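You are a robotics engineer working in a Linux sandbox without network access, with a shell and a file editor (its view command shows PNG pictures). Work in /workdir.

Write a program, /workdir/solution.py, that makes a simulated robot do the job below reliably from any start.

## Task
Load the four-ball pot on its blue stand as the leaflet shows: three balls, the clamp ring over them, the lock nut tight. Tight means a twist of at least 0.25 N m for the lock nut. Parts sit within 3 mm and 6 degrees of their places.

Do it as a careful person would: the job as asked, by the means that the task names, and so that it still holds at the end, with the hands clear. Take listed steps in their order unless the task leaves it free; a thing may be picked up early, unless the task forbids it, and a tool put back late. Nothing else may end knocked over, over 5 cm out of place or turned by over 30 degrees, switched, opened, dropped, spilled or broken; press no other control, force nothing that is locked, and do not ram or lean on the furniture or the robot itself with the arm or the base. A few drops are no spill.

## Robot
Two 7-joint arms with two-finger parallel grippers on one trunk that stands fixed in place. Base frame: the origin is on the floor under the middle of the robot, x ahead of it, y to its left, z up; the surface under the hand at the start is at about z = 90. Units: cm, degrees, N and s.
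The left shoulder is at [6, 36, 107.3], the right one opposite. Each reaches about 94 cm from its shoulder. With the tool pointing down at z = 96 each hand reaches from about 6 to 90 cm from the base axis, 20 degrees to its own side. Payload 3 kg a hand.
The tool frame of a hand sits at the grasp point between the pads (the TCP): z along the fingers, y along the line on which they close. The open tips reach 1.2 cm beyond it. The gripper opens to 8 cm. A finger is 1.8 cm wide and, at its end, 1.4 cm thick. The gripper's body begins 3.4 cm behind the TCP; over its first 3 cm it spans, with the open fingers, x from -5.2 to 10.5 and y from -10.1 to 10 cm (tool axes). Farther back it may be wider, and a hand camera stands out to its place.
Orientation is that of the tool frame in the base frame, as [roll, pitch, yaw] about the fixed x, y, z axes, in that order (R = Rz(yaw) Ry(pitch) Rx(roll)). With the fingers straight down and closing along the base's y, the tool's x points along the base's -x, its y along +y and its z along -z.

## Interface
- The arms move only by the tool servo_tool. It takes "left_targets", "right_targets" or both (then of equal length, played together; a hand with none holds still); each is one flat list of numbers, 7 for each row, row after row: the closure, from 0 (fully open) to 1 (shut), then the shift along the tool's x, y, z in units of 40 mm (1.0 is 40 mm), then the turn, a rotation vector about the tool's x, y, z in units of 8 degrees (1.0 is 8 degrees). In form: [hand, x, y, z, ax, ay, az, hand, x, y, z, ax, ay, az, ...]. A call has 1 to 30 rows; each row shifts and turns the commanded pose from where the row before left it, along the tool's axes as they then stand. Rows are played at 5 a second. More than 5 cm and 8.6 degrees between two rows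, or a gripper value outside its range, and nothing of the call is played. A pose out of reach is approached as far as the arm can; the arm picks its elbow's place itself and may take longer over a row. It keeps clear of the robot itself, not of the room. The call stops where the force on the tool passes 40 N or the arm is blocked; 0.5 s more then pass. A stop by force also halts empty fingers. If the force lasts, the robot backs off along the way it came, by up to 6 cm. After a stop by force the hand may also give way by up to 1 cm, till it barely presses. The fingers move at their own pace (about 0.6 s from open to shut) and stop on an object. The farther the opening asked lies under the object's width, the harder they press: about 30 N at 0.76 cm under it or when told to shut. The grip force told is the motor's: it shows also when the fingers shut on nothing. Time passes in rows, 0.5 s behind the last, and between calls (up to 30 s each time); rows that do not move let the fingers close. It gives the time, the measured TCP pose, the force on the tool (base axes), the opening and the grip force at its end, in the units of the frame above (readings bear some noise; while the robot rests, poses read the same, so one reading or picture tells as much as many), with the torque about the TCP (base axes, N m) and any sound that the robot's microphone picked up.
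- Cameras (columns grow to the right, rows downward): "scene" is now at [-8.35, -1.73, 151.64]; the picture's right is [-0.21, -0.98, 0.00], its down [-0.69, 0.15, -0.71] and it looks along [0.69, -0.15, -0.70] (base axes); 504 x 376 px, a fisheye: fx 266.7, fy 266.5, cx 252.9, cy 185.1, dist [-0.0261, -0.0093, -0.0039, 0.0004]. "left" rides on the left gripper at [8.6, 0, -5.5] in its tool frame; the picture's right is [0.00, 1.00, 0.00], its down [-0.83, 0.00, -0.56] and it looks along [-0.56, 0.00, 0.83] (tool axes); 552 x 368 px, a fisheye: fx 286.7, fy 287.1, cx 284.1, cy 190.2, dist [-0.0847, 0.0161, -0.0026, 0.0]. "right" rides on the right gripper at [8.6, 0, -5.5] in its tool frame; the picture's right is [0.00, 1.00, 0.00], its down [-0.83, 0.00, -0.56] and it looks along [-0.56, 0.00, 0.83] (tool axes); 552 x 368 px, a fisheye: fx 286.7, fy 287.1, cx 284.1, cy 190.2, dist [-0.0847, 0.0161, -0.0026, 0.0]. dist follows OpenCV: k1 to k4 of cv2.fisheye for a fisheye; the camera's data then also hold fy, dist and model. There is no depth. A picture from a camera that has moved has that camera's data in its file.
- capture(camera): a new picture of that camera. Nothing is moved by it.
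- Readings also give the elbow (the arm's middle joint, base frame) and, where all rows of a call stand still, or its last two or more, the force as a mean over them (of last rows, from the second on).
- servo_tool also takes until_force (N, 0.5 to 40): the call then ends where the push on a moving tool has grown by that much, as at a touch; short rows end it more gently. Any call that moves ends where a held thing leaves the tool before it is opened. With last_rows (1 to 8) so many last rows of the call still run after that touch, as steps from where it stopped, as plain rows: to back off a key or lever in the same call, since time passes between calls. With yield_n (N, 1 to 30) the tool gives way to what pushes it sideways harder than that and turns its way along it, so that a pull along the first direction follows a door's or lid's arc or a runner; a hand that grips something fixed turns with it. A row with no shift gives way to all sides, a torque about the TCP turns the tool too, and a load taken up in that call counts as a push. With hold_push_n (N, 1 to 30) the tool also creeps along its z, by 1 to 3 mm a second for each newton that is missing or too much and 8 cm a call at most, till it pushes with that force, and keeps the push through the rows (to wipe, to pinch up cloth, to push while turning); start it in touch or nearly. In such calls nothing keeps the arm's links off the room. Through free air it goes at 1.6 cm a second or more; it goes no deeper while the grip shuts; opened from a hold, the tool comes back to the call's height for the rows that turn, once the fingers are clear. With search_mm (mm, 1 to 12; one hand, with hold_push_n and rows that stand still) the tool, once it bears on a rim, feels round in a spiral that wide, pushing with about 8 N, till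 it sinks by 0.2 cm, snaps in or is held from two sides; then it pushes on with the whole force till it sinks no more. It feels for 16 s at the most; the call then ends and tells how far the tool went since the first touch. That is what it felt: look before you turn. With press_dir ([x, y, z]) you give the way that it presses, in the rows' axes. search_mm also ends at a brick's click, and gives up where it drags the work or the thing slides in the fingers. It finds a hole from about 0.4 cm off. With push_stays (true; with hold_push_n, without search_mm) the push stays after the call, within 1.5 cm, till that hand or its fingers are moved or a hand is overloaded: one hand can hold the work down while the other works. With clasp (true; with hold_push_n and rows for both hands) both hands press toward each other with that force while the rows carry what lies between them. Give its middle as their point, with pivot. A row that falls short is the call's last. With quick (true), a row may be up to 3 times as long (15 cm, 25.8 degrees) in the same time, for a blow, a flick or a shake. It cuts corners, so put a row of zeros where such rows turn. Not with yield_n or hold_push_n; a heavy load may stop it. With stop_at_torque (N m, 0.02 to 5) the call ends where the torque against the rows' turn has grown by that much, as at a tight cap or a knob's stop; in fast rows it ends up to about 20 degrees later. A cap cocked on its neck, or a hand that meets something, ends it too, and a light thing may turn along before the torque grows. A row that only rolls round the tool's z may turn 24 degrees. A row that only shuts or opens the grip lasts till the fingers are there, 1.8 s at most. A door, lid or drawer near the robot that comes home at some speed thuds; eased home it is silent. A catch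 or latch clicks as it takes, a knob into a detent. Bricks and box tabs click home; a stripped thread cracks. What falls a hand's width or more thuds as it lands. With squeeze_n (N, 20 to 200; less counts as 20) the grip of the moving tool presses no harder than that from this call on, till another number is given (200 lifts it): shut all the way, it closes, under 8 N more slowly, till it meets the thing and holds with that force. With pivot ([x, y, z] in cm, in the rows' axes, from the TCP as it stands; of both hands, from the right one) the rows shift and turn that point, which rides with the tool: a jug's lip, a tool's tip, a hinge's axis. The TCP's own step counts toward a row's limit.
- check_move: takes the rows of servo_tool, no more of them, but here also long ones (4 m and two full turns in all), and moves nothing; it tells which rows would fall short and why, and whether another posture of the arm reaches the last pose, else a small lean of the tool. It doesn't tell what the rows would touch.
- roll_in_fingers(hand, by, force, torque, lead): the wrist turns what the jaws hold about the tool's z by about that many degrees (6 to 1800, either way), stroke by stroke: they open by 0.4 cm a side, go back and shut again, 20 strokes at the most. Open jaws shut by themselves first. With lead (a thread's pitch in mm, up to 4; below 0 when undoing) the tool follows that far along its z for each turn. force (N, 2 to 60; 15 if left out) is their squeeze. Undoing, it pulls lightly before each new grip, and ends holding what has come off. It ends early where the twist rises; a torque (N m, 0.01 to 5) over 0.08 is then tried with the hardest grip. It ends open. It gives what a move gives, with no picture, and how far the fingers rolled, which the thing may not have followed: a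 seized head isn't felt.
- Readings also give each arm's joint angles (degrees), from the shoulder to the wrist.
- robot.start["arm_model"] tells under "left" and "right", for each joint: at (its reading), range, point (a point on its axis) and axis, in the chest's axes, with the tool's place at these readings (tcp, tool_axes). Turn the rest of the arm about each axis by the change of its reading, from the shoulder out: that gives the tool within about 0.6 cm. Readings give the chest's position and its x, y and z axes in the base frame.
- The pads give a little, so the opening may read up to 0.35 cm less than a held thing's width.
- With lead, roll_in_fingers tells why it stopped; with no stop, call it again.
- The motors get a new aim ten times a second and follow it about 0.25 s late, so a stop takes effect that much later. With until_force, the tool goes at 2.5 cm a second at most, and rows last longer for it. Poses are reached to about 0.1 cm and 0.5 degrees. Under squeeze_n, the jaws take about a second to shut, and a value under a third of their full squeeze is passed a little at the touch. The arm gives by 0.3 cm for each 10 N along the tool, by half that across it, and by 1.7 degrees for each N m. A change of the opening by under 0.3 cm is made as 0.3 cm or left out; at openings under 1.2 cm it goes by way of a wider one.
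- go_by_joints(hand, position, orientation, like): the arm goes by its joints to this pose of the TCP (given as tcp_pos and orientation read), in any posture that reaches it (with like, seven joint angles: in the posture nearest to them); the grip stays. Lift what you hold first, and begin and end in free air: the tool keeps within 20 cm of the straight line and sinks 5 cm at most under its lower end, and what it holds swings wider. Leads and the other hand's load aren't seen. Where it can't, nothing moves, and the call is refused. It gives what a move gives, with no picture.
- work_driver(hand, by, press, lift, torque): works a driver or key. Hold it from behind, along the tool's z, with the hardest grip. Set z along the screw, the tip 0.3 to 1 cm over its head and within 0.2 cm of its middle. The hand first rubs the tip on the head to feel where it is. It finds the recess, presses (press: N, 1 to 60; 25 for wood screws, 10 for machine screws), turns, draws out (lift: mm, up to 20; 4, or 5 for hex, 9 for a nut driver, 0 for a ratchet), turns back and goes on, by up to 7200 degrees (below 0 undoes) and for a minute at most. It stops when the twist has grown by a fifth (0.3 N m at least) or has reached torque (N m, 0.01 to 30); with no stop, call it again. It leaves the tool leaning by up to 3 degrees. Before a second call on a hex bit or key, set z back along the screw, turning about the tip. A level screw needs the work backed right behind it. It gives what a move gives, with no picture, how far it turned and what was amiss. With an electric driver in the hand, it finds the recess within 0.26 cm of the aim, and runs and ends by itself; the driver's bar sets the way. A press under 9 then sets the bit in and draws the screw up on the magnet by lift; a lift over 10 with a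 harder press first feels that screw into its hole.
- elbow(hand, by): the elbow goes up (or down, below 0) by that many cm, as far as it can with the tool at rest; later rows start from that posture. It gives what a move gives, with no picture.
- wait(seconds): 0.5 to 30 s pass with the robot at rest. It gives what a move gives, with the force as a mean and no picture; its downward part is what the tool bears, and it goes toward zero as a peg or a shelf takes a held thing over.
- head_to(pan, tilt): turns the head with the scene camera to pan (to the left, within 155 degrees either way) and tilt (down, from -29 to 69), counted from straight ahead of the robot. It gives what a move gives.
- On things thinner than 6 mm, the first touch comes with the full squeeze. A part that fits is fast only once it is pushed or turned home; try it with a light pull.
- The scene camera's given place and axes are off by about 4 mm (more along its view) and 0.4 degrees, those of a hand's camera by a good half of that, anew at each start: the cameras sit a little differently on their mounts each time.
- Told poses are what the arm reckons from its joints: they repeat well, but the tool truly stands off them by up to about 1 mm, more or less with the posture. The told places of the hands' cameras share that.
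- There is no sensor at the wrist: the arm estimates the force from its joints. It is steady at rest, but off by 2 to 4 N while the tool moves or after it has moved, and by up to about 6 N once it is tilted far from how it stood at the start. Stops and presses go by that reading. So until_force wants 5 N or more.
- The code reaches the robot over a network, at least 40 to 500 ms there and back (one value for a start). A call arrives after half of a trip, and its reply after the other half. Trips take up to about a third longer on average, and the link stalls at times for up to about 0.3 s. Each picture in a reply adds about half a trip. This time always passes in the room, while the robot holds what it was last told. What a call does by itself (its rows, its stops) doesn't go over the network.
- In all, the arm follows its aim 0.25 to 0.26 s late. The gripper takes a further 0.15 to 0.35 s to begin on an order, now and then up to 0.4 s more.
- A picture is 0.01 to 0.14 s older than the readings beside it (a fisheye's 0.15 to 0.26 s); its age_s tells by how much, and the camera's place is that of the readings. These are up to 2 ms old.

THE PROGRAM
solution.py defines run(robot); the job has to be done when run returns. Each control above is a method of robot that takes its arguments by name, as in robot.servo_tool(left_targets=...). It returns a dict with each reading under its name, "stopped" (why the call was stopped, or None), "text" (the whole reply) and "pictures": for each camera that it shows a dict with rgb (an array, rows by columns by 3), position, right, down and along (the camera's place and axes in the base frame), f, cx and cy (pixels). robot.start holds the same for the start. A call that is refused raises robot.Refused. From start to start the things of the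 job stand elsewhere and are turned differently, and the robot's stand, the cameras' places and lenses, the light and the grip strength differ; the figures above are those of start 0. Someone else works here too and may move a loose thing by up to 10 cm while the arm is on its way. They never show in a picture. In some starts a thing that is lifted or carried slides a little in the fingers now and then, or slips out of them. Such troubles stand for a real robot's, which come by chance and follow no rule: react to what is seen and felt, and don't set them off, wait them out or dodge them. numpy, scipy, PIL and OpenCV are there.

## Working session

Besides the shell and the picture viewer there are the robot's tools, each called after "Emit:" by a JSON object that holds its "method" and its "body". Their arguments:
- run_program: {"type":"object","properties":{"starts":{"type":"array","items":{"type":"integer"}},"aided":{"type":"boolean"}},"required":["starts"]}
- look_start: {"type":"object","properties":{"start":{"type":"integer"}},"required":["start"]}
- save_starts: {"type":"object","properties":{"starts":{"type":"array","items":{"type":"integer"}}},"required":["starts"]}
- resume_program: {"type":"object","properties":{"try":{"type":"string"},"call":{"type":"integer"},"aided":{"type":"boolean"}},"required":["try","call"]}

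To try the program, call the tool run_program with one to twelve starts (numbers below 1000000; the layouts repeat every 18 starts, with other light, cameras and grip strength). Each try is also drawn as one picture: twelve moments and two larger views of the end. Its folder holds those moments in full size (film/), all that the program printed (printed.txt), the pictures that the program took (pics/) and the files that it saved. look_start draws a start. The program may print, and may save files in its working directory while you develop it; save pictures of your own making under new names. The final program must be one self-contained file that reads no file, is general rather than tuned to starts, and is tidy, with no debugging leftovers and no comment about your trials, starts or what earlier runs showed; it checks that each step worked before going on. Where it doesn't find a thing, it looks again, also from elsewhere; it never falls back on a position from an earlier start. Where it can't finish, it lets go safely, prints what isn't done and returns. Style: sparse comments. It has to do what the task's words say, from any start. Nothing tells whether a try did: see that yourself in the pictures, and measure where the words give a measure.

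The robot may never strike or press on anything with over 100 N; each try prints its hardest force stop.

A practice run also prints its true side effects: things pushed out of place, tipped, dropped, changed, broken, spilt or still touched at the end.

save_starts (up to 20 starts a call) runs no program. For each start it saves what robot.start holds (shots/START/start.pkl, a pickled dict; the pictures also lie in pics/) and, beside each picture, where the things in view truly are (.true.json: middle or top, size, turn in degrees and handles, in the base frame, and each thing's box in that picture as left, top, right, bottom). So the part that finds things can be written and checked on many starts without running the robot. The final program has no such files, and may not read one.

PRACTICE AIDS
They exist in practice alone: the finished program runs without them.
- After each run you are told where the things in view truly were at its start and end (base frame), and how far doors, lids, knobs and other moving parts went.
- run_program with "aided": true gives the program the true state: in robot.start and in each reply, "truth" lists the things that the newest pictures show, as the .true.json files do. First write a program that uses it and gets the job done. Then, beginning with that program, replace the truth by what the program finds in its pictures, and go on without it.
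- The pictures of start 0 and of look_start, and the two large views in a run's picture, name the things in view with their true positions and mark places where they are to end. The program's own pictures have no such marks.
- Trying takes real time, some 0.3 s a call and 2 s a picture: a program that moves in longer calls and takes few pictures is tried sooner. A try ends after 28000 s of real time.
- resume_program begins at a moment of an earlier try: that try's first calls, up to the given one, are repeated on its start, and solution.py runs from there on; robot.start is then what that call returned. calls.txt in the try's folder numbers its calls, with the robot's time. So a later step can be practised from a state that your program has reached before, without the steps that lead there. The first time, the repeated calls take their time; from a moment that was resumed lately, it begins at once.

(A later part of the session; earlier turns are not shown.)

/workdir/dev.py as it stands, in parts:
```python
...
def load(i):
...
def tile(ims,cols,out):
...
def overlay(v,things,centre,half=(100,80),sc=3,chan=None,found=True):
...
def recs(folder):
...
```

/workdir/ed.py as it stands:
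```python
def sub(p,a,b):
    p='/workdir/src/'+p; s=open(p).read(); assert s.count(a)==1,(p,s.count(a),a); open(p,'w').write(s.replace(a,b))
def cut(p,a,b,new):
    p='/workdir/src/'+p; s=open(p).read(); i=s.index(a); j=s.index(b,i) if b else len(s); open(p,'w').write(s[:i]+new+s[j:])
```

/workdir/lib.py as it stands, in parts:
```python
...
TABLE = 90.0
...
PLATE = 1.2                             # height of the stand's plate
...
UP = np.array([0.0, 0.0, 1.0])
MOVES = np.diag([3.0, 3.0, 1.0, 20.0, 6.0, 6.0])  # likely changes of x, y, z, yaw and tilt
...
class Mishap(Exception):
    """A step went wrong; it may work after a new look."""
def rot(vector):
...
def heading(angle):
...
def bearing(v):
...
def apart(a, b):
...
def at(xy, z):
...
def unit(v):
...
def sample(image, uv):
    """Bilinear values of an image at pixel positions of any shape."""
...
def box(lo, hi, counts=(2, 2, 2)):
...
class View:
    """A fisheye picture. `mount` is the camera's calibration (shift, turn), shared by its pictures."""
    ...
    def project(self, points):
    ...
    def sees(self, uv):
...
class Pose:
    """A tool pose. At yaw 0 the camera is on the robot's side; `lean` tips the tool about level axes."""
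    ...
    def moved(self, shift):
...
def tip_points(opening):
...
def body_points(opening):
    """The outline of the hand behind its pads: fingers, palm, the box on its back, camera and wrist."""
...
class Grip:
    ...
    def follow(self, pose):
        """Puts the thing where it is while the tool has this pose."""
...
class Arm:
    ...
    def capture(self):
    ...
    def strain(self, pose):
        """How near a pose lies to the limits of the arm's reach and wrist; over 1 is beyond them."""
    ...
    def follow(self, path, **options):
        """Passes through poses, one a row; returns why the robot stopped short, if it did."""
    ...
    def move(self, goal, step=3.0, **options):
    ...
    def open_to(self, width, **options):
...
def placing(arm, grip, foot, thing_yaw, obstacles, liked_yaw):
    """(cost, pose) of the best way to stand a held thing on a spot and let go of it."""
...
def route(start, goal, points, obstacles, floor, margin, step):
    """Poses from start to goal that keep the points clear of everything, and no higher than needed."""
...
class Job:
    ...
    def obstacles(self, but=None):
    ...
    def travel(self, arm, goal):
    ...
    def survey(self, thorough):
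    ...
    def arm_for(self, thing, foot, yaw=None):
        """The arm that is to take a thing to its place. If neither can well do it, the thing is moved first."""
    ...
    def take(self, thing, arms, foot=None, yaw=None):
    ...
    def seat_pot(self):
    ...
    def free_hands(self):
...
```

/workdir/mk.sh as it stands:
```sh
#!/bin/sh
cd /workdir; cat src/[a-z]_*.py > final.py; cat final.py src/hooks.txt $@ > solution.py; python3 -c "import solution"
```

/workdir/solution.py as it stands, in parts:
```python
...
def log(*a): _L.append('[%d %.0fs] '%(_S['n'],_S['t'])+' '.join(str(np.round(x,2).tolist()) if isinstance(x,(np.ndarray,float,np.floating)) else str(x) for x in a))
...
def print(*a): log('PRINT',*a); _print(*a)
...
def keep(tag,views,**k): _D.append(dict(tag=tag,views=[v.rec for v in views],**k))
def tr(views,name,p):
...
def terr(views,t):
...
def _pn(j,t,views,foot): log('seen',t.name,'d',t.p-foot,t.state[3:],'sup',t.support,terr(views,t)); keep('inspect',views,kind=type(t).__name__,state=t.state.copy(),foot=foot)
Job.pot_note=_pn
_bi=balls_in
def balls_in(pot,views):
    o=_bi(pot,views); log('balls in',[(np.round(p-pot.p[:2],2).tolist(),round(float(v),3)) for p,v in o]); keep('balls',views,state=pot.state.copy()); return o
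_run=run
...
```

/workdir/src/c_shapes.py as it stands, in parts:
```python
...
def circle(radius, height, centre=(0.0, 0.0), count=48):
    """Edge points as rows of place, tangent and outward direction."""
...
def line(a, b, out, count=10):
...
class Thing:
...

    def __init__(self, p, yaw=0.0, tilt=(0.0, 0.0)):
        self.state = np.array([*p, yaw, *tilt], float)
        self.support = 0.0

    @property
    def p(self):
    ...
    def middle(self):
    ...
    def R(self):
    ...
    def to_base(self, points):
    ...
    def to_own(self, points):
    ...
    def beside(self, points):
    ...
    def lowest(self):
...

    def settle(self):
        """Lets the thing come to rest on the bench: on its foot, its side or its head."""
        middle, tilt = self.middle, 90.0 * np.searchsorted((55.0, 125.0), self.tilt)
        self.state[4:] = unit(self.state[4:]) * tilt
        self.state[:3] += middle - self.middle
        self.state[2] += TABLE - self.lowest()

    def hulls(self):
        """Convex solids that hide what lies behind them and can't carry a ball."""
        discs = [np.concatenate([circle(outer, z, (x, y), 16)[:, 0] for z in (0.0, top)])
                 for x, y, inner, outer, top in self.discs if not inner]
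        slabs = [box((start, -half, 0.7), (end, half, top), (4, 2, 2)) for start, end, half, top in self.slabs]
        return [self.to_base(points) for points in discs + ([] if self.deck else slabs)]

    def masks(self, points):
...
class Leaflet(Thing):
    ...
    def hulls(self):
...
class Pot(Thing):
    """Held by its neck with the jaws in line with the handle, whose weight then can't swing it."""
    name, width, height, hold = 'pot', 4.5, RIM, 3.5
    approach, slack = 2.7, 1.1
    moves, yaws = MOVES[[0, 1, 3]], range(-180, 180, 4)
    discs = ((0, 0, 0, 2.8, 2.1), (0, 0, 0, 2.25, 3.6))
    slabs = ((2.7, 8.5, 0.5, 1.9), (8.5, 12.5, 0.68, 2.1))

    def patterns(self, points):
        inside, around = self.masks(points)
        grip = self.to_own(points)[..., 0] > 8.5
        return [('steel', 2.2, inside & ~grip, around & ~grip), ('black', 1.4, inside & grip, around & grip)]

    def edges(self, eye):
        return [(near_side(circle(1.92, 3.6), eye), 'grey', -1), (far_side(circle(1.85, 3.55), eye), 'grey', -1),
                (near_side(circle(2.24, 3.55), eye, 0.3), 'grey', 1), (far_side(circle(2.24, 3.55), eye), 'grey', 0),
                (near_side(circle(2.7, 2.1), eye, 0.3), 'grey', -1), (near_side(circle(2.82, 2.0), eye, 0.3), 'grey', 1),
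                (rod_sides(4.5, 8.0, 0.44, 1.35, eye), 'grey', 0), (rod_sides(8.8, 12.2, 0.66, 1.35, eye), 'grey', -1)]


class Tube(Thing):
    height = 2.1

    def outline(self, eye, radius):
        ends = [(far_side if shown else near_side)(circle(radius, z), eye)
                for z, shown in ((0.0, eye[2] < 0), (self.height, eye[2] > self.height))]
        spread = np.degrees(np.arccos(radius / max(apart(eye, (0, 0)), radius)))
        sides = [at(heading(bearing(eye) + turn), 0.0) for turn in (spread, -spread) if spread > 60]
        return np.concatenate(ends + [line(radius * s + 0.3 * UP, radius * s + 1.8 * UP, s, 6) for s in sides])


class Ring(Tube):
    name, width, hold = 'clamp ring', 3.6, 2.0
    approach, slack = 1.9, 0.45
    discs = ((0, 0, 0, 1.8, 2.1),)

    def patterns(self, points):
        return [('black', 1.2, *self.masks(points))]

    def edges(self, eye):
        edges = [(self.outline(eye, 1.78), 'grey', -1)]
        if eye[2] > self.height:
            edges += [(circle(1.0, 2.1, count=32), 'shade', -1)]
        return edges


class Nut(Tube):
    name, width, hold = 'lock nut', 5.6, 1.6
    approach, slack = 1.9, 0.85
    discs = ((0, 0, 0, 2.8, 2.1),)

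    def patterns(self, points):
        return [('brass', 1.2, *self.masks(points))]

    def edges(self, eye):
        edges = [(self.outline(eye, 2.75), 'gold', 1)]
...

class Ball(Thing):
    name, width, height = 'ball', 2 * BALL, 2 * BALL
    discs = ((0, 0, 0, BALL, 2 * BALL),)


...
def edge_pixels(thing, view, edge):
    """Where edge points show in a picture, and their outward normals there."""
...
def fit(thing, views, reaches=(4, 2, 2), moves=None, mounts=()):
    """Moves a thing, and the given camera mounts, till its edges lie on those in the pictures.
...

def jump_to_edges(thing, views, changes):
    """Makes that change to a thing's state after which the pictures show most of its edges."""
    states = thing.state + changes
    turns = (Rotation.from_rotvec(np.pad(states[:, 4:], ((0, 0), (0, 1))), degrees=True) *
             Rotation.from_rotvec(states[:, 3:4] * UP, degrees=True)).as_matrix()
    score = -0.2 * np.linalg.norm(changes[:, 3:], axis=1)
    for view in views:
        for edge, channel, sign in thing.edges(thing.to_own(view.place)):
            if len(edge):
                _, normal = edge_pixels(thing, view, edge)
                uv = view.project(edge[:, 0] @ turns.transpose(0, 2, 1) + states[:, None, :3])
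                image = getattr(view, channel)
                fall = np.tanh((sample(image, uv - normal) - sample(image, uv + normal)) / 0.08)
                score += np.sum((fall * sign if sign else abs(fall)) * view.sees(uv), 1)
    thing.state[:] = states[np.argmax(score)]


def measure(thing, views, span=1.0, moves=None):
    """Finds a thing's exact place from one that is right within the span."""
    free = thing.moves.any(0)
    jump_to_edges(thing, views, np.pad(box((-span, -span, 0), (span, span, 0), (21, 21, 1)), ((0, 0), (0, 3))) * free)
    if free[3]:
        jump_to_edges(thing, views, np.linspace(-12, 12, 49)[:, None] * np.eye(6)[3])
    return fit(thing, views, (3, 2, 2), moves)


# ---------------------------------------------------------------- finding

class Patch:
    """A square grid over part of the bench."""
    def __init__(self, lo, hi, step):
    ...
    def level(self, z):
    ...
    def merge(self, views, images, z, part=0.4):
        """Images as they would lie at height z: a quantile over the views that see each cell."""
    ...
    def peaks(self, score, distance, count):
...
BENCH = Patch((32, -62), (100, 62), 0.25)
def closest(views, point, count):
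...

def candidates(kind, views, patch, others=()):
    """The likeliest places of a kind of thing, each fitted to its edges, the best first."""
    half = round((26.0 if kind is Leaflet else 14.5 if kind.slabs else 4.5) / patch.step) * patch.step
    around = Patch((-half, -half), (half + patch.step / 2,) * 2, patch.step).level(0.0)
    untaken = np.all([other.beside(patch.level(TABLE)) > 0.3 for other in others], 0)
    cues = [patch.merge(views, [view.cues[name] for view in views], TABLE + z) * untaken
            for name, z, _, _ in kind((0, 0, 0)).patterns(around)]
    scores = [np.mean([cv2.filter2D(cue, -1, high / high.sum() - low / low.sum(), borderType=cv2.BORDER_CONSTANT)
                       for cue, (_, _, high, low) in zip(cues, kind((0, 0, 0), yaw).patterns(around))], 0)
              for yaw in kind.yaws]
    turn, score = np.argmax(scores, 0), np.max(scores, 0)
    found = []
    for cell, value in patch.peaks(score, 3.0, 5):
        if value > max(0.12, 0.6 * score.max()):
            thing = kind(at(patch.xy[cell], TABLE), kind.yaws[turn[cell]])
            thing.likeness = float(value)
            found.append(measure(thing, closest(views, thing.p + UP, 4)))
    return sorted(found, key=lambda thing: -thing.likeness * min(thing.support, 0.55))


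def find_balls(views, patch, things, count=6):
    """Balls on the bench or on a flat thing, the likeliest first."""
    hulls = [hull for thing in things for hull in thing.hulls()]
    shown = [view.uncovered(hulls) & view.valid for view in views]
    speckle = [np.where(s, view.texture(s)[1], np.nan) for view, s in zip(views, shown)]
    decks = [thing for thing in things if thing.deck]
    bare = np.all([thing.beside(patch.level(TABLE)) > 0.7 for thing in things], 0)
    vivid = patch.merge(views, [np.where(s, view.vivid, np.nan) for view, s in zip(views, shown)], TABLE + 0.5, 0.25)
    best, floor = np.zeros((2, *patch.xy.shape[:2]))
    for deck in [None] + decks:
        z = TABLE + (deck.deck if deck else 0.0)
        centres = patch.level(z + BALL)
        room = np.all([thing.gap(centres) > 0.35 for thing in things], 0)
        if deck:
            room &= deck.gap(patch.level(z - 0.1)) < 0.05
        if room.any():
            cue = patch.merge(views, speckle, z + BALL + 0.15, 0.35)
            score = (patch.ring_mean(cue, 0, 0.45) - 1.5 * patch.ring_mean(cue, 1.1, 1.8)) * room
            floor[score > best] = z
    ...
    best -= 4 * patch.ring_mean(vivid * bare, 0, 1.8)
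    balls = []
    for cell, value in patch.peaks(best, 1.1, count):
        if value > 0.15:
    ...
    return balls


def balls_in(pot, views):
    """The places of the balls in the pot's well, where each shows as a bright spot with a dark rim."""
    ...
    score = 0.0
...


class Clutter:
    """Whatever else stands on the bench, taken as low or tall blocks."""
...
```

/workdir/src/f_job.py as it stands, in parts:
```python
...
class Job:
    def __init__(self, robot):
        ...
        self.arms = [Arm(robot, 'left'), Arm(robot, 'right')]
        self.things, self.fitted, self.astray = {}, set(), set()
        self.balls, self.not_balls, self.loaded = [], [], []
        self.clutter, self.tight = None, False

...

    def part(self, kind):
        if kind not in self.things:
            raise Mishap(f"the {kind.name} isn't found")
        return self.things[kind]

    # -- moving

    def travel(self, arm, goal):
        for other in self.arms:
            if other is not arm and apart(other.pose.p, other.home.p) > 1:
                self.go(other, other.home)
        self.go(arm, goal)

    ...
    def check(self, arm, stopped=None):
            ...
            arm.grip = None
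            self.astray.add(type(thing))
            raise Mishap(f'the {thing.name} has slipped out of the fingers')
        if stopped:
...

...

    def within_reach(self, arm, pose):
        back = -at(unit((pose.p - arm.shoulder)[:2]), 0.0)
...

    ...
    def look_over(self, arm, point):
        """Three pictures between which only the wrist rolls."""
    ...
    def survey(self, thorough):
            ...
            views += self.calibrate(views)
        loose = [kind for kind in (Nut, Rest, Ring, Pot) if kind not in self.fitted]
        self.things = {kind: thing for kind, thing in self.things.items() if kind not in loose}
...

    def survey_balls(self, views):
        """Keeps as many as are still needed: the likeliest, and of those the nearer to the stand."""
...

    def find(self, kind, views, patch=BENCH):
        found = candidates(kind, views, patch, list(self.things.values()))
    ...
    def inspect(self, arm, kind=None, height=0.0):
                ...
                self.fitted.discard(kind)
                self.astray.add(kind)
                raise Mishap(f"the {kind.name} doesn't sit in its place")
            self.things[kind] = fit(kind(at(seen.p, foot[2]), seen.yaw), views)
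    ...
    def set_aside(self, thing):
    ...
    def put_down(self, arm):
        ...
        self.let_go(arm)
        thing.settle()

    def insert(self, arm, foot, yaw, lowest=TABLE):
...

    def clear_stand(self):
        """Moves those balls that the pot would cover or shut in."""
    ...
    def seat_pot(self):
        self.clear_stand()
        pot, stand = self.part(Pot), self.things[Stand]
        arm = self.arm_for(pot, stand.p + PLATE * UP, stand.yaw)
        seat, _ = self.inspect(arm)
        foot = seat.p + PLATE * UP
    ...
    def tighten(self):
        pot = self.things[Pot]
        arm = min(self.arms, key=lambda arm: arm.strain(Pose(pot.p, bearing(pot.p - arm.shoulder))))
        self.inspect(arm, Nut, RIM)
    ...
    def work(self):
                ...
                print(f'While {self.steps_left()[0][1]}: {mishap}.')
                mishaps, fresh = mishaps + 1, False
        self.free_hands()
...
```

View /workdir/v/a.png

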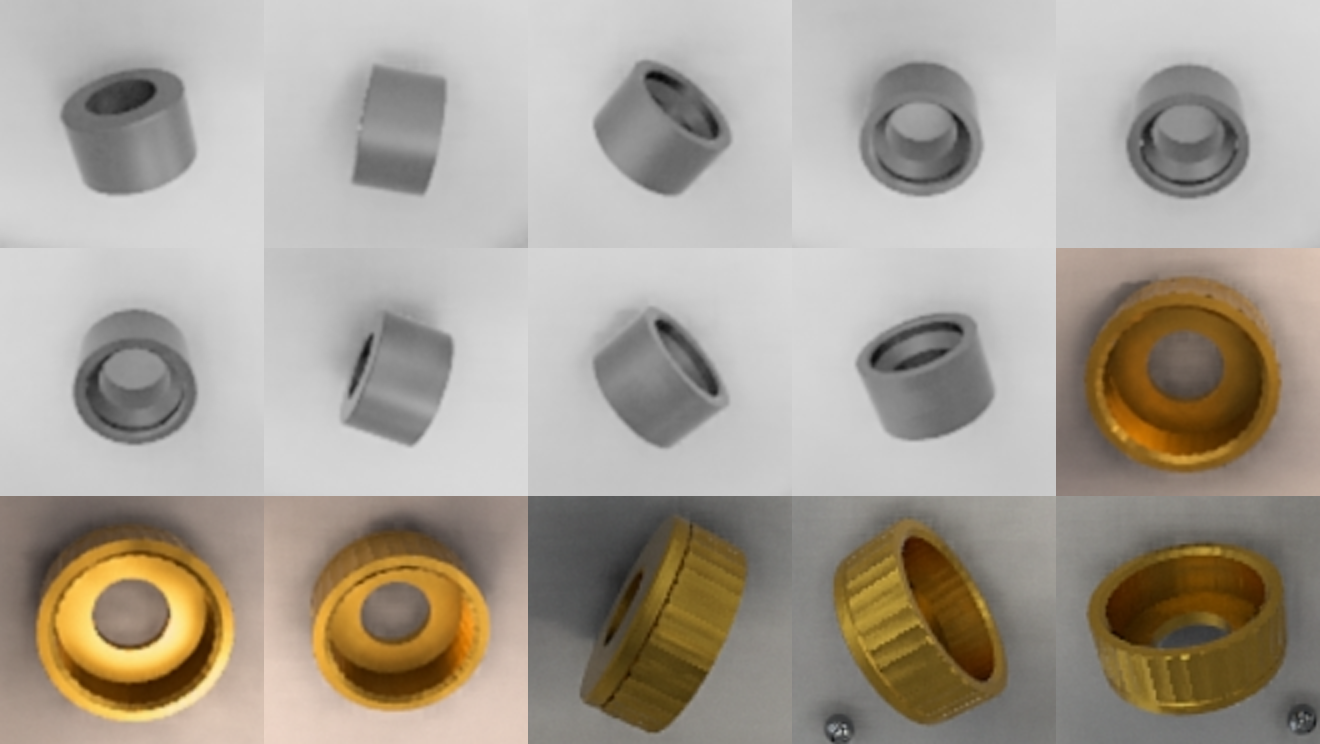

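```bash
cd /workdir && python3 - <<'E'
from ed import *
cut('c_shapes.py',"class Tube(Thing):","class Ball(Thing):",'''class Tube(Thing):
    """A short tube with a narrow bore in its top and a wide mouth in its foot."""
    height = 2.1
    tilts = [tilt * heading(way) for tilt, count in ((0, 1), (22, 6), (45, 12), (68, 15), (90, 16))
             for way in np.arange(count) * 360 / count]

    def patterns(self, points):
        return [(self.colour, 1.2, *self.masks(points))]

    def edges(self, eye):
        radius, foot, top = self.width / 2 - 0.03, eye[2] < 0, eye[2] > self.height
        ends = [(far_side if shown else near_side)(circle(radius, z), eye) for z, shown in ((0, foot), (self.height, top))]
        spread = np.degrees(np.arccos(radius / max(apart(eye, (0, 0)), radius)))
        sides = [at(heading(bearing(eye) + turn), 0.0) for turn in (spread, -spread) if spread > 60]
        outline = np.concatenate(ends + [line(radius * s + 0.3 * UP, radius * s + 1.8 * UP, s, 6) for s in sides])
        holes = [(circle(r, z, count=24), 'shade', -1)
                 for r, z, shown in ((self.mouth, 0, foot), (self.bore, self.height, top)) if shown]
        return [(outline, *self.contrast)] + holes


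class Ring(Tube):
    name, width, hold = 'clamp ring', 3.6, 2.0
    approach, slack = 1.9, 0.45
    colour, contrast, bore, mouth = 'black', ('grey', -1), 1.0, 1.45
    discs = ((0, 0, 0, 1.8, 2.1),)


class Nut(Tube):
    name, width, hold = 'lock nut', 5.6, 1.6
    approach, slack = 1.9, 0.85
    colour, contrast, bore, mouth = 'brass', ('gold', 1), 1.19, 2.3
    discs = ((0, 0, 0, 2.8, 2.1),)


''')
sub('c_shapes.py',"    approach, slack = 2.7, 1.1\n","    approach, slack = 2.7, 1.1\n    tilts = list(product((0, -12, 12, -24, 24), repeat=2))\n")
cut('c_shapes.py',"    def settle(self):","    def hulls(self):",'''    def tilted(self, tilt):
        """A copy at another tilt, with its middle in the same place."""
        other = type(self)(self.p, self.yaw, tilt)
        other.state[:3] += self.middle - other.middle
        return other

''')
cut('c_shapes.py',"def jump_to_edges(","def measure(",'''def jump_to_edges(thing, views, shifts=((0, 0, 0),), turns=(0,), pixels=1.0):
    """Makes that shift or turn of a thing after which the pictures show most of its edges; returns how many."""
    changes = np.array([(*shift, turn) for shift in shifts for turn in turns], float)
    axes = rot([*thing.state[4:], 0.0]) @ rot((thing.yaw + changes[:, 3:]) * UP)
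    score = -0.2 * abs(changes[:, 3])
    for view in views:
        for edge, channel, sign in thing.edges(thing.to_own(view.place)):
            if len(edge):
                normal = pixels * edge_pixels(thing, view, edge)[1]
                uv = view.project(edge[:, 0] @ axes.transpose(0, 2, 1) + thing.p + changes[:, None, :3])
                image = getattr(view, channel)
                fall = np.tanh((sample(image, uv - normal) - sample(image, uv + normal)) / (0.08 * pixels))
                score += np.sum((fall * sign if sign else abs(fall)) * view.sees(uv), 1)
    thing.state[:4] += changes[np.argmax(score)]
    return score.max()


''')
cut('c_shapes.py',"def measure(","# ---------------------------------------------------------------- finding",'''def measure(thing, views, span=1.0):
    """Finds a thing's exact place from one that is right within the span."""
    free = thing.moves.any(0)
    jump_to_edges(thing, views, box((-span, -span, 0), (span, span, 0), (21, 21, 1)) * free[:3])
    if free[3]:
        jump_to_edges(thing, views, turns=np.linspace(-12, 12, 49))
    return fit(thing, views, (3, 2, 2))


def find_lie(guess, views):
    """Finds how a part lies, at whatever tilt, from a place that is right within about 1 cm."""
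    trials = [guess.tilted(tilt) for tilt in guess.tilts]
    shifts = box((-0.9, -0.9, -1.2), (0.9, 0.9, 1.2), (7, 7, 9))
    scores = [jump_to_edges(trial, views, shifts, pixels=3.0) for trial in trials]
    fits = [fit(trials[i], views, (8, 4, 3, 2), MOVES) for i in np.argsort(scores)[-8:]]
    best = max(fits, key=lambda trial: trial.support)
    if isinstance(best, Tube):
        overturned = best.tilted(unit(best.state[4:]) * (best.tilt - 180.0))
        return max(best, fit(overturned, views, (3, 2), MOVES), key=lambda trial: trial.support)
    return best


''')
cut('c_shapes.py',"def candidates(","def find_balls(",'''def spots(kind, views, patch, others=(), floors=(0.0,)):
    """The places where the colours look most like a kind of thing that stands at one of these heights."""
    half = round((26.0 if kind is Leaflet else 14.5 if kind.slabs else 4.5) / patch.step) * patch.step
    around = Patch((-half, -half), (half + patch.step / 2,) * 2, patch.step).level(0.0)
    untaken = np.all([other.beside(patch.level(TABLE)) > 0.3 for other in others], 0)
    layers = [[patch.merge(views, [view.cues[name] for view in views], TABLE + floor + z) * untaken
               for name, z, _, _ in kind((0, 0, 0)).patterns(around)] for floor in floors]
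    score, ways = np.zeros(patch.xy.shape[:2]), np.zeros(patch.xy.shape)
    for yaw in kind.yaws:
        kernels = [high / high.sum() - low / low.sum() for _, _, high, low in kind((0, 0, 0), yaw).patterns(around)]
        for floor, cues in zip(floors, layers):
            value = np.mean([cv2.filter2D(cue, -1, kernel, borderType=cv2.BORDER_CONSTANT)
                             for cue, kernel in zip(cues, kernels)], 0)
            ways[value > score] = TABLE + floor, yaw
            score = np.maximum(score, value)
    return [kind(at(patch.xy[cell], ways[cell][0]), ways[cell][1], likeness=value)
            for cell, value in patch.peaks(score, 3.0, 6) if value > 0.12]


def candidates(kind, views, patch, others=()):
    """The likeliest places of a kind of thing on the bench, each fitted to its edges, the best first."""
    found = spots(kind, views, patch, others)
    found = [measure(thing, closest(views, thing.p + UP, 4)) for thing in found if thing.likeness > 0.6 * found[0].likeness]
    return sorted(found, key=lambda thing: -thing.likeness * min(thing.support, 0.55))


''')
sub('c_shapes.py',"""    def __init__(self, p, yaw=0.0, tilt=(0.0, 0.0)):
        self.state = np.array([*p, yaw, *tilt], float)
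        self.support = 0.0
""","""    def __init__(self, p, yaw=0.0, tilt=(0.0, 0.0), likeness=0.0):
        self.state = np.array([*p, yaw, *tilt], float)
        self.likeness, self.support = likeness, 0.0
""")
cut('c_shapes.py',"    balls = []\n    for cell, value in patch.peaks(best","def balls_in(",'''    return [Ball(at(patch.xy[cell], floor[cell]), likeness=value)
            for cell, value in patch.peaks(best, 1.1, count) if value > 0.15]


''')
# job
sub('f_job.py',"self.things, self.fitted, self.astray = {}, set(), set()","self.things, self.fitted, self.doubted = {}, set(), set()")
sub('f_job.py',"self.clutter, self.tight = None, False","self.views, self.clutter, self.tight = [], None, False")
cut('f_job.py',"    def part(self, kind):","    # -- moving","")
sub('f_job.py',"            self.astray.add(type(thing))\n","")
sub('f_job.py',"                self.astray.add(kind)\n","")
sub('f_job.py',"        thing.settle()\n","        thing.state[2] += TABLE - thing.lowest()\n")
cut('f_job.py',"        loose = [kind for kind in (Nut, Rest","    def survey_balls(",'''        self.views = views
        loose = [kind for kind in (Nut, Rest, Ring, Pot) if kind not in self.fitted]
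        self.last_seen.update({kind: self.things.pop(kind) for kind in loose if kind in self.things})
        for kind in loose:
            self.find(kind, views)
        self.survey_balls()

''')
sub('f_job.py',"self.things, self.fitted, self.doubted = {}, set(), set()","self.things, self.last_seen, self.fitted, self.doubted = {}, {}, set(), set()")
cut('f_job.py',"    def survey_balls(","    def find(self",'''    def survey_balls(self):
        """Keeps as many as are still needed: the likeliest, and of those the nearer to the stand."""
        stand = self.things[Stand]
        found = find_balls(self.views, BENCH, list(self.things.values()), 14)
        found.sort(key=lambda ball: -ball.likeness / max(apart(ball.p, stand.p) / 30, 1.0) ** 3)
        self.balls = [ball for ball in found if all(apart(ball.p, p) > 1.0 for p in self.not_balls)][:3 - len(self.loaded)]
        self.clutter = Clutter(self.views, BENCH, [*self.things.values(), *self.balls])
        if len(self.not_balls) > 3:
            self.not_balls = []

    def seek(self, kind):
        """Looks closely at the likeliest places of a part that may have fallen, and finds how it lies."""
        known = [place[kind] for place in (self.things, self.last_seen) if kind in place]
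        fixed = [thing for other, thing in self.things.items() if other is Leaflet]
        guesses = spots(kind, self.views, BENCH, fixed, range(5))
        guesses.sort(key=lambda guess: 0.01 * apart(guess.p, (known or [self.things[Stand]])[-1].p) - guess.likeness)
        best, visited = kind((0, 0, 0)), []
        for guess in known[:kind in self.things] + guesses[:3] + known:
            if best.support > 0.45 or any(apart(guess.middle, place) < 2.5 for place in visited):
                continue
            visited.append(guess.middle)
            place = at(guess.middle, TABLE + 12.0)
            views = self.look_over(self.nearest_arm(place), place)
            half = 15.0 if kind is Pot else 6.0
            for near in spots(kind, views, Patch(place - half, place + half, 0.25), (), np.arange(0, 5.1, 0.6))[:1]:
                lie = find_lie(near, views)
                self.lie_note(guess, near, lie, views)
                best = max(best, lie, key=lambda thing: thing.support)
        if best.support < 0.33:
            raise Mishap(f"the {kind.name} isn't found")
        if best.tilt < 5 and abs(best.p[2] - TABLE) < 0.5:
            best.state[[2, 4, 5]] = TABLE, 0.0, 0.0
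        self.things[kind] = best
        self.clutter = Clutter(self.views, BENCH, [*self.things.values(), *self.balls])
        return best

    def lie_note(self, guess, near, lie, views):
        pass

''')
sub('f_job.py',"    def within_reach(self","""    def nearest_arm(self, point):
        return min(self.arms, key=lambda arm: apart(point, arm.shoulder))

    def within_reach(self""")
sub('f_job.py',"    def clear_stand(self):",'''    def part(self, kind):
        """A part that stands on the bench. One that lies otherwise is first stood there, a quarter turn at a time."""
        for _ in range(4):
            thing = self.seek(kind) if kind in self.doubted or kind not in self.things else self.things[kind]
            if thing.tilt < 5 and abs(thing.p[2] - TABLE) < 0.5:
                self.doubted.discard(kind)
                return thing
            self.set_aside(thing)
        raise Mishap(f"the {kind.name} doesn't stand up")

    def clear_stand(self):''')
sub('f_job.py',"""        self.clear_stand()
        pot, stand = self.part(Pot), self.things[Stand]
""","""        pot, stand = self.part(Pot), self.things[Stand]
        self.clear_stand()
""")
sub('f_job.py',"arm = min(self.arms, key=lambda arm: arm.strain(Pose(pot.p, bearing(pot.p - arm.shoulder))))","arm = self.nearest_arm(pot.p)")
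sub('f_job.py',"mishaps, fresh = mishaps + 1, False","mishaps, fresh, self.doubted = mishaps + 1, False, {Pot, Ring, Nut}")
sub('hooks.txt',"Job.pot_note=_pn\n","""Job.pot_note=_pn
def _ln(j,g,n,t,views): log('lie',t.name,'guess',g.middle.round(1),'near',n.middle.round(1),'->',t.middle,'yaw %.0f tilt %.0f sup %.2f'%(t.yaw,t.tilt,t.support),terr(views,t)); keep('lie',views,kind=type(t).__name__,state=t.state.copy(),guess=g.state.copy())
Job.lie_note=_ln
""")
E
cat > t29.py <<'E'
from dev import *
ims=[]
for f in sys.argv[1:]:
  for r in recs(f):
    if r['tag']=='lie':
        kind=type(r['thing']); V=r['V']; N={'pot':'ball pot'}.get(kind.name,kind.name)
        ts=[x for v in V for x in v.truth if x['name']==N]
        g=r.get('guess',r['state']); place=kind(g[:3],g[3],g[4:]).middle; half=15 if kind is Pot else 6; t0=time.time()
        for near in spots(kind,V,Patch(place-half,place+half,.25),(),np.arange(0,5.1,.6))[:1]:
            t=find_lie(near,V); o=fit(t.tilted(unit(t.state[4:])*(t.tilt-180)),V,(3,2),MOVES)
            c=t.to_base([4.85,0,1.8]) if kind is Pot else t.middle
            print(f[4:],kind.__name__,'near',(near.middle-t.middle).round(1),'tilt %.0f sup %.2f flip %.2f'%(t.tilt,t.support,o.support),'TRUE',ts and (ts[0]['tilt'],(ts[0]['centre']-c).round(1)),'axis',(t.R[:,2]@r['thing'].R[:,2]).round(2),'%.1fs'%(time.time()-t0))
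            ims.append(overlay(V[1],[t],t.middle,(80,75),2))
tile(ims[:16],4,'v/a.png')
E
python3 t29.py 022_start0
```

```text
start0 Ring near [ 0.  -0.  -0.3] tilt 90 sup 0.81 flip 0.69 TRUE (90, array([-0.1,  0.1, -0.1])) axis 1.0 1.3s
start0 Ring near [ 0.  -0.   0.5] tilt 179 sup 0.70 flip 0.61 TRUE (180, array([-0.1,  0.1, -0.2])) axis 1.0 1.3s
start0 Ring near [ 0.  -0.  -0.3] tilt 90 sup 0.69 flip 0.58 TRUE (90, array([-0.1,  0. , -0.1])) axis 1.0 1.2s
start0 Ring near [ 0.  -0.   0.6] tilt 1 sup 0.70 flip 0.65 TRUE (0, array([-0.1,  0. , -0.1])) axis 1.0 1.2s
start0 Nut near [-0.  -0.1 -0.1] tilt 177 sup 0.62 flip 0.58 TRUE (180, array([ 0. ,  0.1, -0.1])) axis -0.01 1.3s
start0 Nut near [ 0.2 -0.  -0.1] tilt 177 sup 0.62 flip 0.58 TRUE (180, array([ 0. ,  0.1, -0.1])) axis 0.03 1.2s
start0 Nut near [ 0.  -0.1 -0.1] tilt 180 sup 0.74 flip 0.69 TRUE (180, array([-0. ,  0. , -0.1])) axis -0.0 1.3s
start0 Nut near [-0.1  0.1 -0. ] tilt 90 sup 0.64 flip 0.53 TRUE (90, array([ 0. ,  0. , -0.1])) axis -0.01 1.3s
```

```bash
cd /workdir && cat > t30.py <<'E'
from dev import *
def step(t,V,z,d=.15,r=None):
    o=[]
    for v in V:
        e=t.to_own(v.place)-z*UP; c=e[2]/np.linalg.norm(e)*(1 if z else -1)
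        if c>.3:
            a,b=(sample(v.shade,v.project(t.to_base(circle((r or t.mouth)+s,z,count=32)[:,0]))) for s in(d,-d)); o.append(np.mean(np.minimum(abs(a-b),.1)))
    return np.round(np.mean(o),3) if o else None
import collections
S=collections.defaultdict(list)
for f in sorted(glob.glob('runs/02[02]*/rec.pkl'))+['runs/019_start4/rec.pkl']:
    f=f.split('/')[1]
    R=pickle.load(open(f'runs/{f}/rec.pkl','rb'))
    for r in R:
        if r.get('kind') in('Ring','Nut') and r['tag'] in('confirm','lie','inspect'):
            V=[View(s['pic'],s['mount'],s['tool'],s['opening']) for s in r['views']]; kind=globals()[r['kind']]; t=kind(r['state'][:3],r['state'][3],r['state'][4:])
            ts=[x for s in r['views'] for x in s['truth'] if x['name']==kind.name]
            if not ts or np.linalg.norm(ts[0]['centre']-t.middle)>2.5: continue
            if r['tag']=='lie': t=find_lie(spots(kind,V,Patch(t.middle-6,t.middle+6,.25),(),np.arange(0,5.1,.6))[0],V)
            elif np.linalg.norm(ts[0]['centre']-t.middle)>.5: continue
            elif ts[0]['tilt']==180: t=t.tilted((180,0))
            elif ts[0]['tilt']>5: continue
            for n,z in(('top',2.1),('foot',0)):
                s=step(t,V,z)
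                if s is not None: S[r['kind'],n].append(float(s))
for k in S: print(k,len(S[k]),np.sort(S[k])[:4].round(3),np.sort(S[k])[-6:].round(3))
E
python3 t30.py
```

```text
('Ring', 'top') 44 [0.004 0.004 0.004 0.005] [0.02  0.023 0.023 0.024 0.024 0.031]
('Nut', 'top') 35 [0.002 0.002 0.002 0.002] [0.005 0.005 0.006 0.006 0.008 0.009]
('Ring', 'foot') 4 [0.066 0.072 0.088 0.092] [0.066 0.072 0.088 0.092]
('Nut', 'foot') 4 [0.058 0.06  0.06  0.063] [0.058 0.06  0.06  0.063]
```

```bash
cd /workdir && python3 - <<'E'
from ed import *
sub('c_shapes.py',"""        return [(outline, *self.contrast)] + holes
""",'''        return [(outline, *self.contrast)] + holes

    def mouth_seen(self, views, z):
        """Over 0 where the end at this height shows the rim of the mouth, under 0 where it is plain."""
        rims = self.to_base([circle(self.mouth + d, z, count=32)[:, 0] for d in (-0.15, 0.15)])
        steps = [np.minimum(np.ptp(sample(view.shade, view.project(rims)), axis=0), 0.1).mean() for view in views
                 if unit(self.to_own(view.place) - z * UP)[2] * (1 if z else -1) > 0.3]
        return np.mean(steps) - 0.04 if steps else 0.0
''')
cut('c_shapes.py',"    if isinstance(best, Tube):","    return best\n",'''    if isinstance(best, Tube) and best.mouth_seen(views, best.height) > best.mouth_seen(views, 0.0):
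        return fit(best.tilted(unit(best.state[4:]) * (best.tilt - 180.0)), views, (3, 2), MOVES)
''')
E
cat > src/x_drop.txt <<'E'

def _run(robot):
    j=Job(robot); j.survey(thorough=False); stand=j.things[Stand]
    rng=np.random.default_rng(int(robot.start['left_tcp_pos'][0]*1000+robot.start['pictures']['left']['f']*1000))
    def drop(kind,n):
        for k in range(n):
            try:
                t=j.part(kind); seat=stand.p+PLATE*UP
                arm=j.take(t,[j.arm_for(t,seat+(0 if kind is Pot else 3.6)*UP,stand.yaw if kind is Pot else None)],seat+(0 if kind is Pot else 3.6)*UP,stand.yaw if kind is Pot else None)
                _,goal=placing(arm,arm.grip,seat+((0 if kind is Pot else 3.6)+t.approach)*UP,stand.yaw if kind is Pot else None,j.obstacles(t),arm.pose.yaw)
                points=np.concatenate([tip_points(arm.opening),body_points(arm.opening),arm.grip.points()])
                path=route(arm.pose,goal,points,j.obstacles(t),TABLE+2.8,0.8,1.2)
                d=rng.uniform(0,7.5); path=[p for p in path if apart(p.p,goal.p)>d] or path[:3]
                j.travel(arm,arm.pose.moved(2*UP)); arm.move(path[min(2,len(path)-1)]); arm.follow(path[2:]); arm.grip=None; arm.open_to(8.0)
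                log('DROP',kind.name,'d %.1f'%d,t.p,tr([arm.capture()],kind.name,t.p))
            except Mishap as m: log('MISHAP0',m)
            for a in range(3):
                try:
                    j.doubted={kind}; j.free_hands(); j.survey(thorough=False); t=j.part(kind); log('RECOVERED',a); break
                except Mishap as m: log('MISHAP',m)
            else: log('FAILED'); return
    drop(Pot,3)
    for a in range(3):
        try: j.seat_pot(); break
        except Mishap as m: log('MISHAP1',m); j.doubted={Pot}; j.free_hands(); j.survey(thorough=False)
    else: return
    drop(Ring,4); drop(Nut,2)
E
./mk.sh src/x_drop.txt; python3 t29.py 022_start0 | cut -c1-120
```

```text
start0 Ring near [ 0.  -0.  -0.3] tilt 90 sup 0.81 flip 0.69 TRUE (90, array([-0.1,  0.1, -0.1])) axis 1.0 1.3s
start0 Ring near [ 0.  -0.   0.5] tilt 179 sup 0.70 flip 0.61 TRUE (180, array([-0.1,  0.1, -0.2])) axis 1.0 1.2s
start0 Ring near [ 0.  -0.  -0.3] tilt 90 sup 0.69 flip 0.58 TRUE (90, array([-0.1,  0. , -0.1])) axis 1.0 1.2s
start0 Ring near [ 0.  -0.   0.6] tilt 1 sup 0.70 flip 0.65 TRUE (0, array([-0.1,  0. , -0.1])) axis 1.0 1.1s
start0 Nut near [-0.  -0.1 -0.1] tilt 177 sup 0.62 flip 0.58 TRUE (180, array([ 0. ,  0.1, -0.1])) axis -0.01 1.2s
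start0 Nut near [ 0.2 -0.  -0.1] tilt 177 sup 0.62 flip 0.58 TRUE (180, array([ 0. ,  0.1, -0.1])) axis 0.03 1.2s
start0 Nut near [ 0.  -0.1 -0.1] tilt 180 sup 0.74 flip 0.69 TRUE (180, array([-0. ,  0. , -0.1])) axis -0.0 1.2s
start0 Nut near [-0.1  0.1 -0. ] tilt 90 sup 0.64 flip 0.53 TRUE (90, array([ 0. ,  0. , -0.1])) axis -0.01 1.2s
```

Emit:
{"method": "run_program", "body": {"starts": [19,21], "aided": true}}

```text
start 19: the program ran to its end; ended at 1481 s after 753 calls; force stops 0; side effects: none; picture: runs/023_start19/film.png
truly, at the start (base frame, cm): ball pot middle [63.0, -8.0, 91.8], turned 134.0 degrees; test ball middle [63.2, 38.4, 90.6], turned -127.0 degrees; test ball middle [65.7, 27.8, 90.6], turned 37.0 degrees; test ball middle [49.8, 1.4, 90.6], turned -173.0 degrees; clamp ring middle [74.9, 12.9, 91.0], turned -88.0 degrees; lock nut middle [57.1, 5.4, 91.0], turned 175.0 degrees; ball rest middle [59.0, 28.0, 91.0], turned -90.0 degrees; filter funnel middle [66.8, -34.5, 93.7], turned -90.0 degrees; yellow membrane cassette middle [57.6, -36.5, 90.5], turned -90.0 degrees
truly, at the end (base frame, cm): ball pot middle [65.1, 4.2, 93.0], turned -90.0 degrees; test ball middle [65.7, 27.8, 90.6], turned 37.0 degrees; test ball middle [49.8, 1.4, 90.6], turned -173.0 degrees; clamp ring middle [48.9, 14.0, 91.0], turned -168.0 degrees; lock nut middle [51.3, -8.1, 91.0], turned 133.0 degrees; yellow membrane cassette middle [57.6, -36.5, 90.5], turned -90.0 degrees; filter funnel middle [66.8, -34.5, 93.7], turned -90.0 degrees; blue membrane cassette middle [57.0, -43.0, 90.5], turned -90.0 degrees; filter funnel middle [66.4, -42.0, 93.7], turned -90.0 degrees; ball rest middle [59.0, 28.0, 91.0],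 turned -90.0 degrees; four-ball pot leaflet middle [92.7, 3.4, 103.3], turned -87.0 degrees; computer mouse middle [43.0, 77.8, 91.9], turned -95.0 degrees; red membrane cassette middle [58.2, -49.5, 90.5], turned -90.0 degrees; filter funnel middle [66.0, -49.5, 93.7], turned -90.0 degrees

start 21: the program ran to its end; ended at 1293 s after 728 calls; force stops 0; side effects: none; picture: runs/023_start21/film.png
truly, at the start (base frame, cm): ball pot middle [74.5, -36.5, 91.8], turned -33.0 degrees; test ball middle [50.5, 5.4, 90.6], turned 103.0 degrees; test ball middle [68.0, 15.1, 90.6], turned 110.0 degrees; clamp ring middle [57.4, 26.8, 91.0], turned 32.0 degrees; lock nut middle [71.0, -23.8, 91.0], turned -68.0 degrees; ball rest middle [59.0, 13.0, 91.0], turned -90.0 degrees; yellow membrane cassette middle [57.6, -51.5, 90.5], turned -90.0 degrees; filter funnel middle [66.8, -49.5, 93.7], turned -90.0 degrees; blue membrane cassette middle [57.0, -58.0, 90.5], turned -90.0 degrees
truly, at the end (base frame, cm): ball pot middle [64.9, -10.7, 93.0], turned -90.0 degrees; test ball middle [50.5, 5.4, 90.6], turned 103.0 degrees; test ball middle [68.0, 15.1, 90.6], turned 110.0 degrees; test ball middle [72.0, -11.5, 90.6], turned -48.0 degrees; clamp ring middle [51.5, -6.0, 91.0], turned 78.0 degrees; lock nut middle [51.0, -15.8, 91.0], turned 147.0 degrees; ball rest middle [59.0, 13.0, 91.0], turned -90.0 degrees; computer mouse middle [43.0, 62.8, 91.9], turned -95.0 degrees; yellow membrane cassette middle [57.6, -51.5, 90.5], turned -90.0 degrees; filter funnel middle [66.8, -49.5, 93.7], turned -90.0 degrees; four-ball pot leaflet middle [92.7, -4.4, 103.3], turned -98.0 degrees; blue membrane cassette middle [57.0, -58.0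, 90.5], turned -90.0 degrees; filter funnel middle [66.4, -57.0, 93.7], turned -90.0 degrees
```

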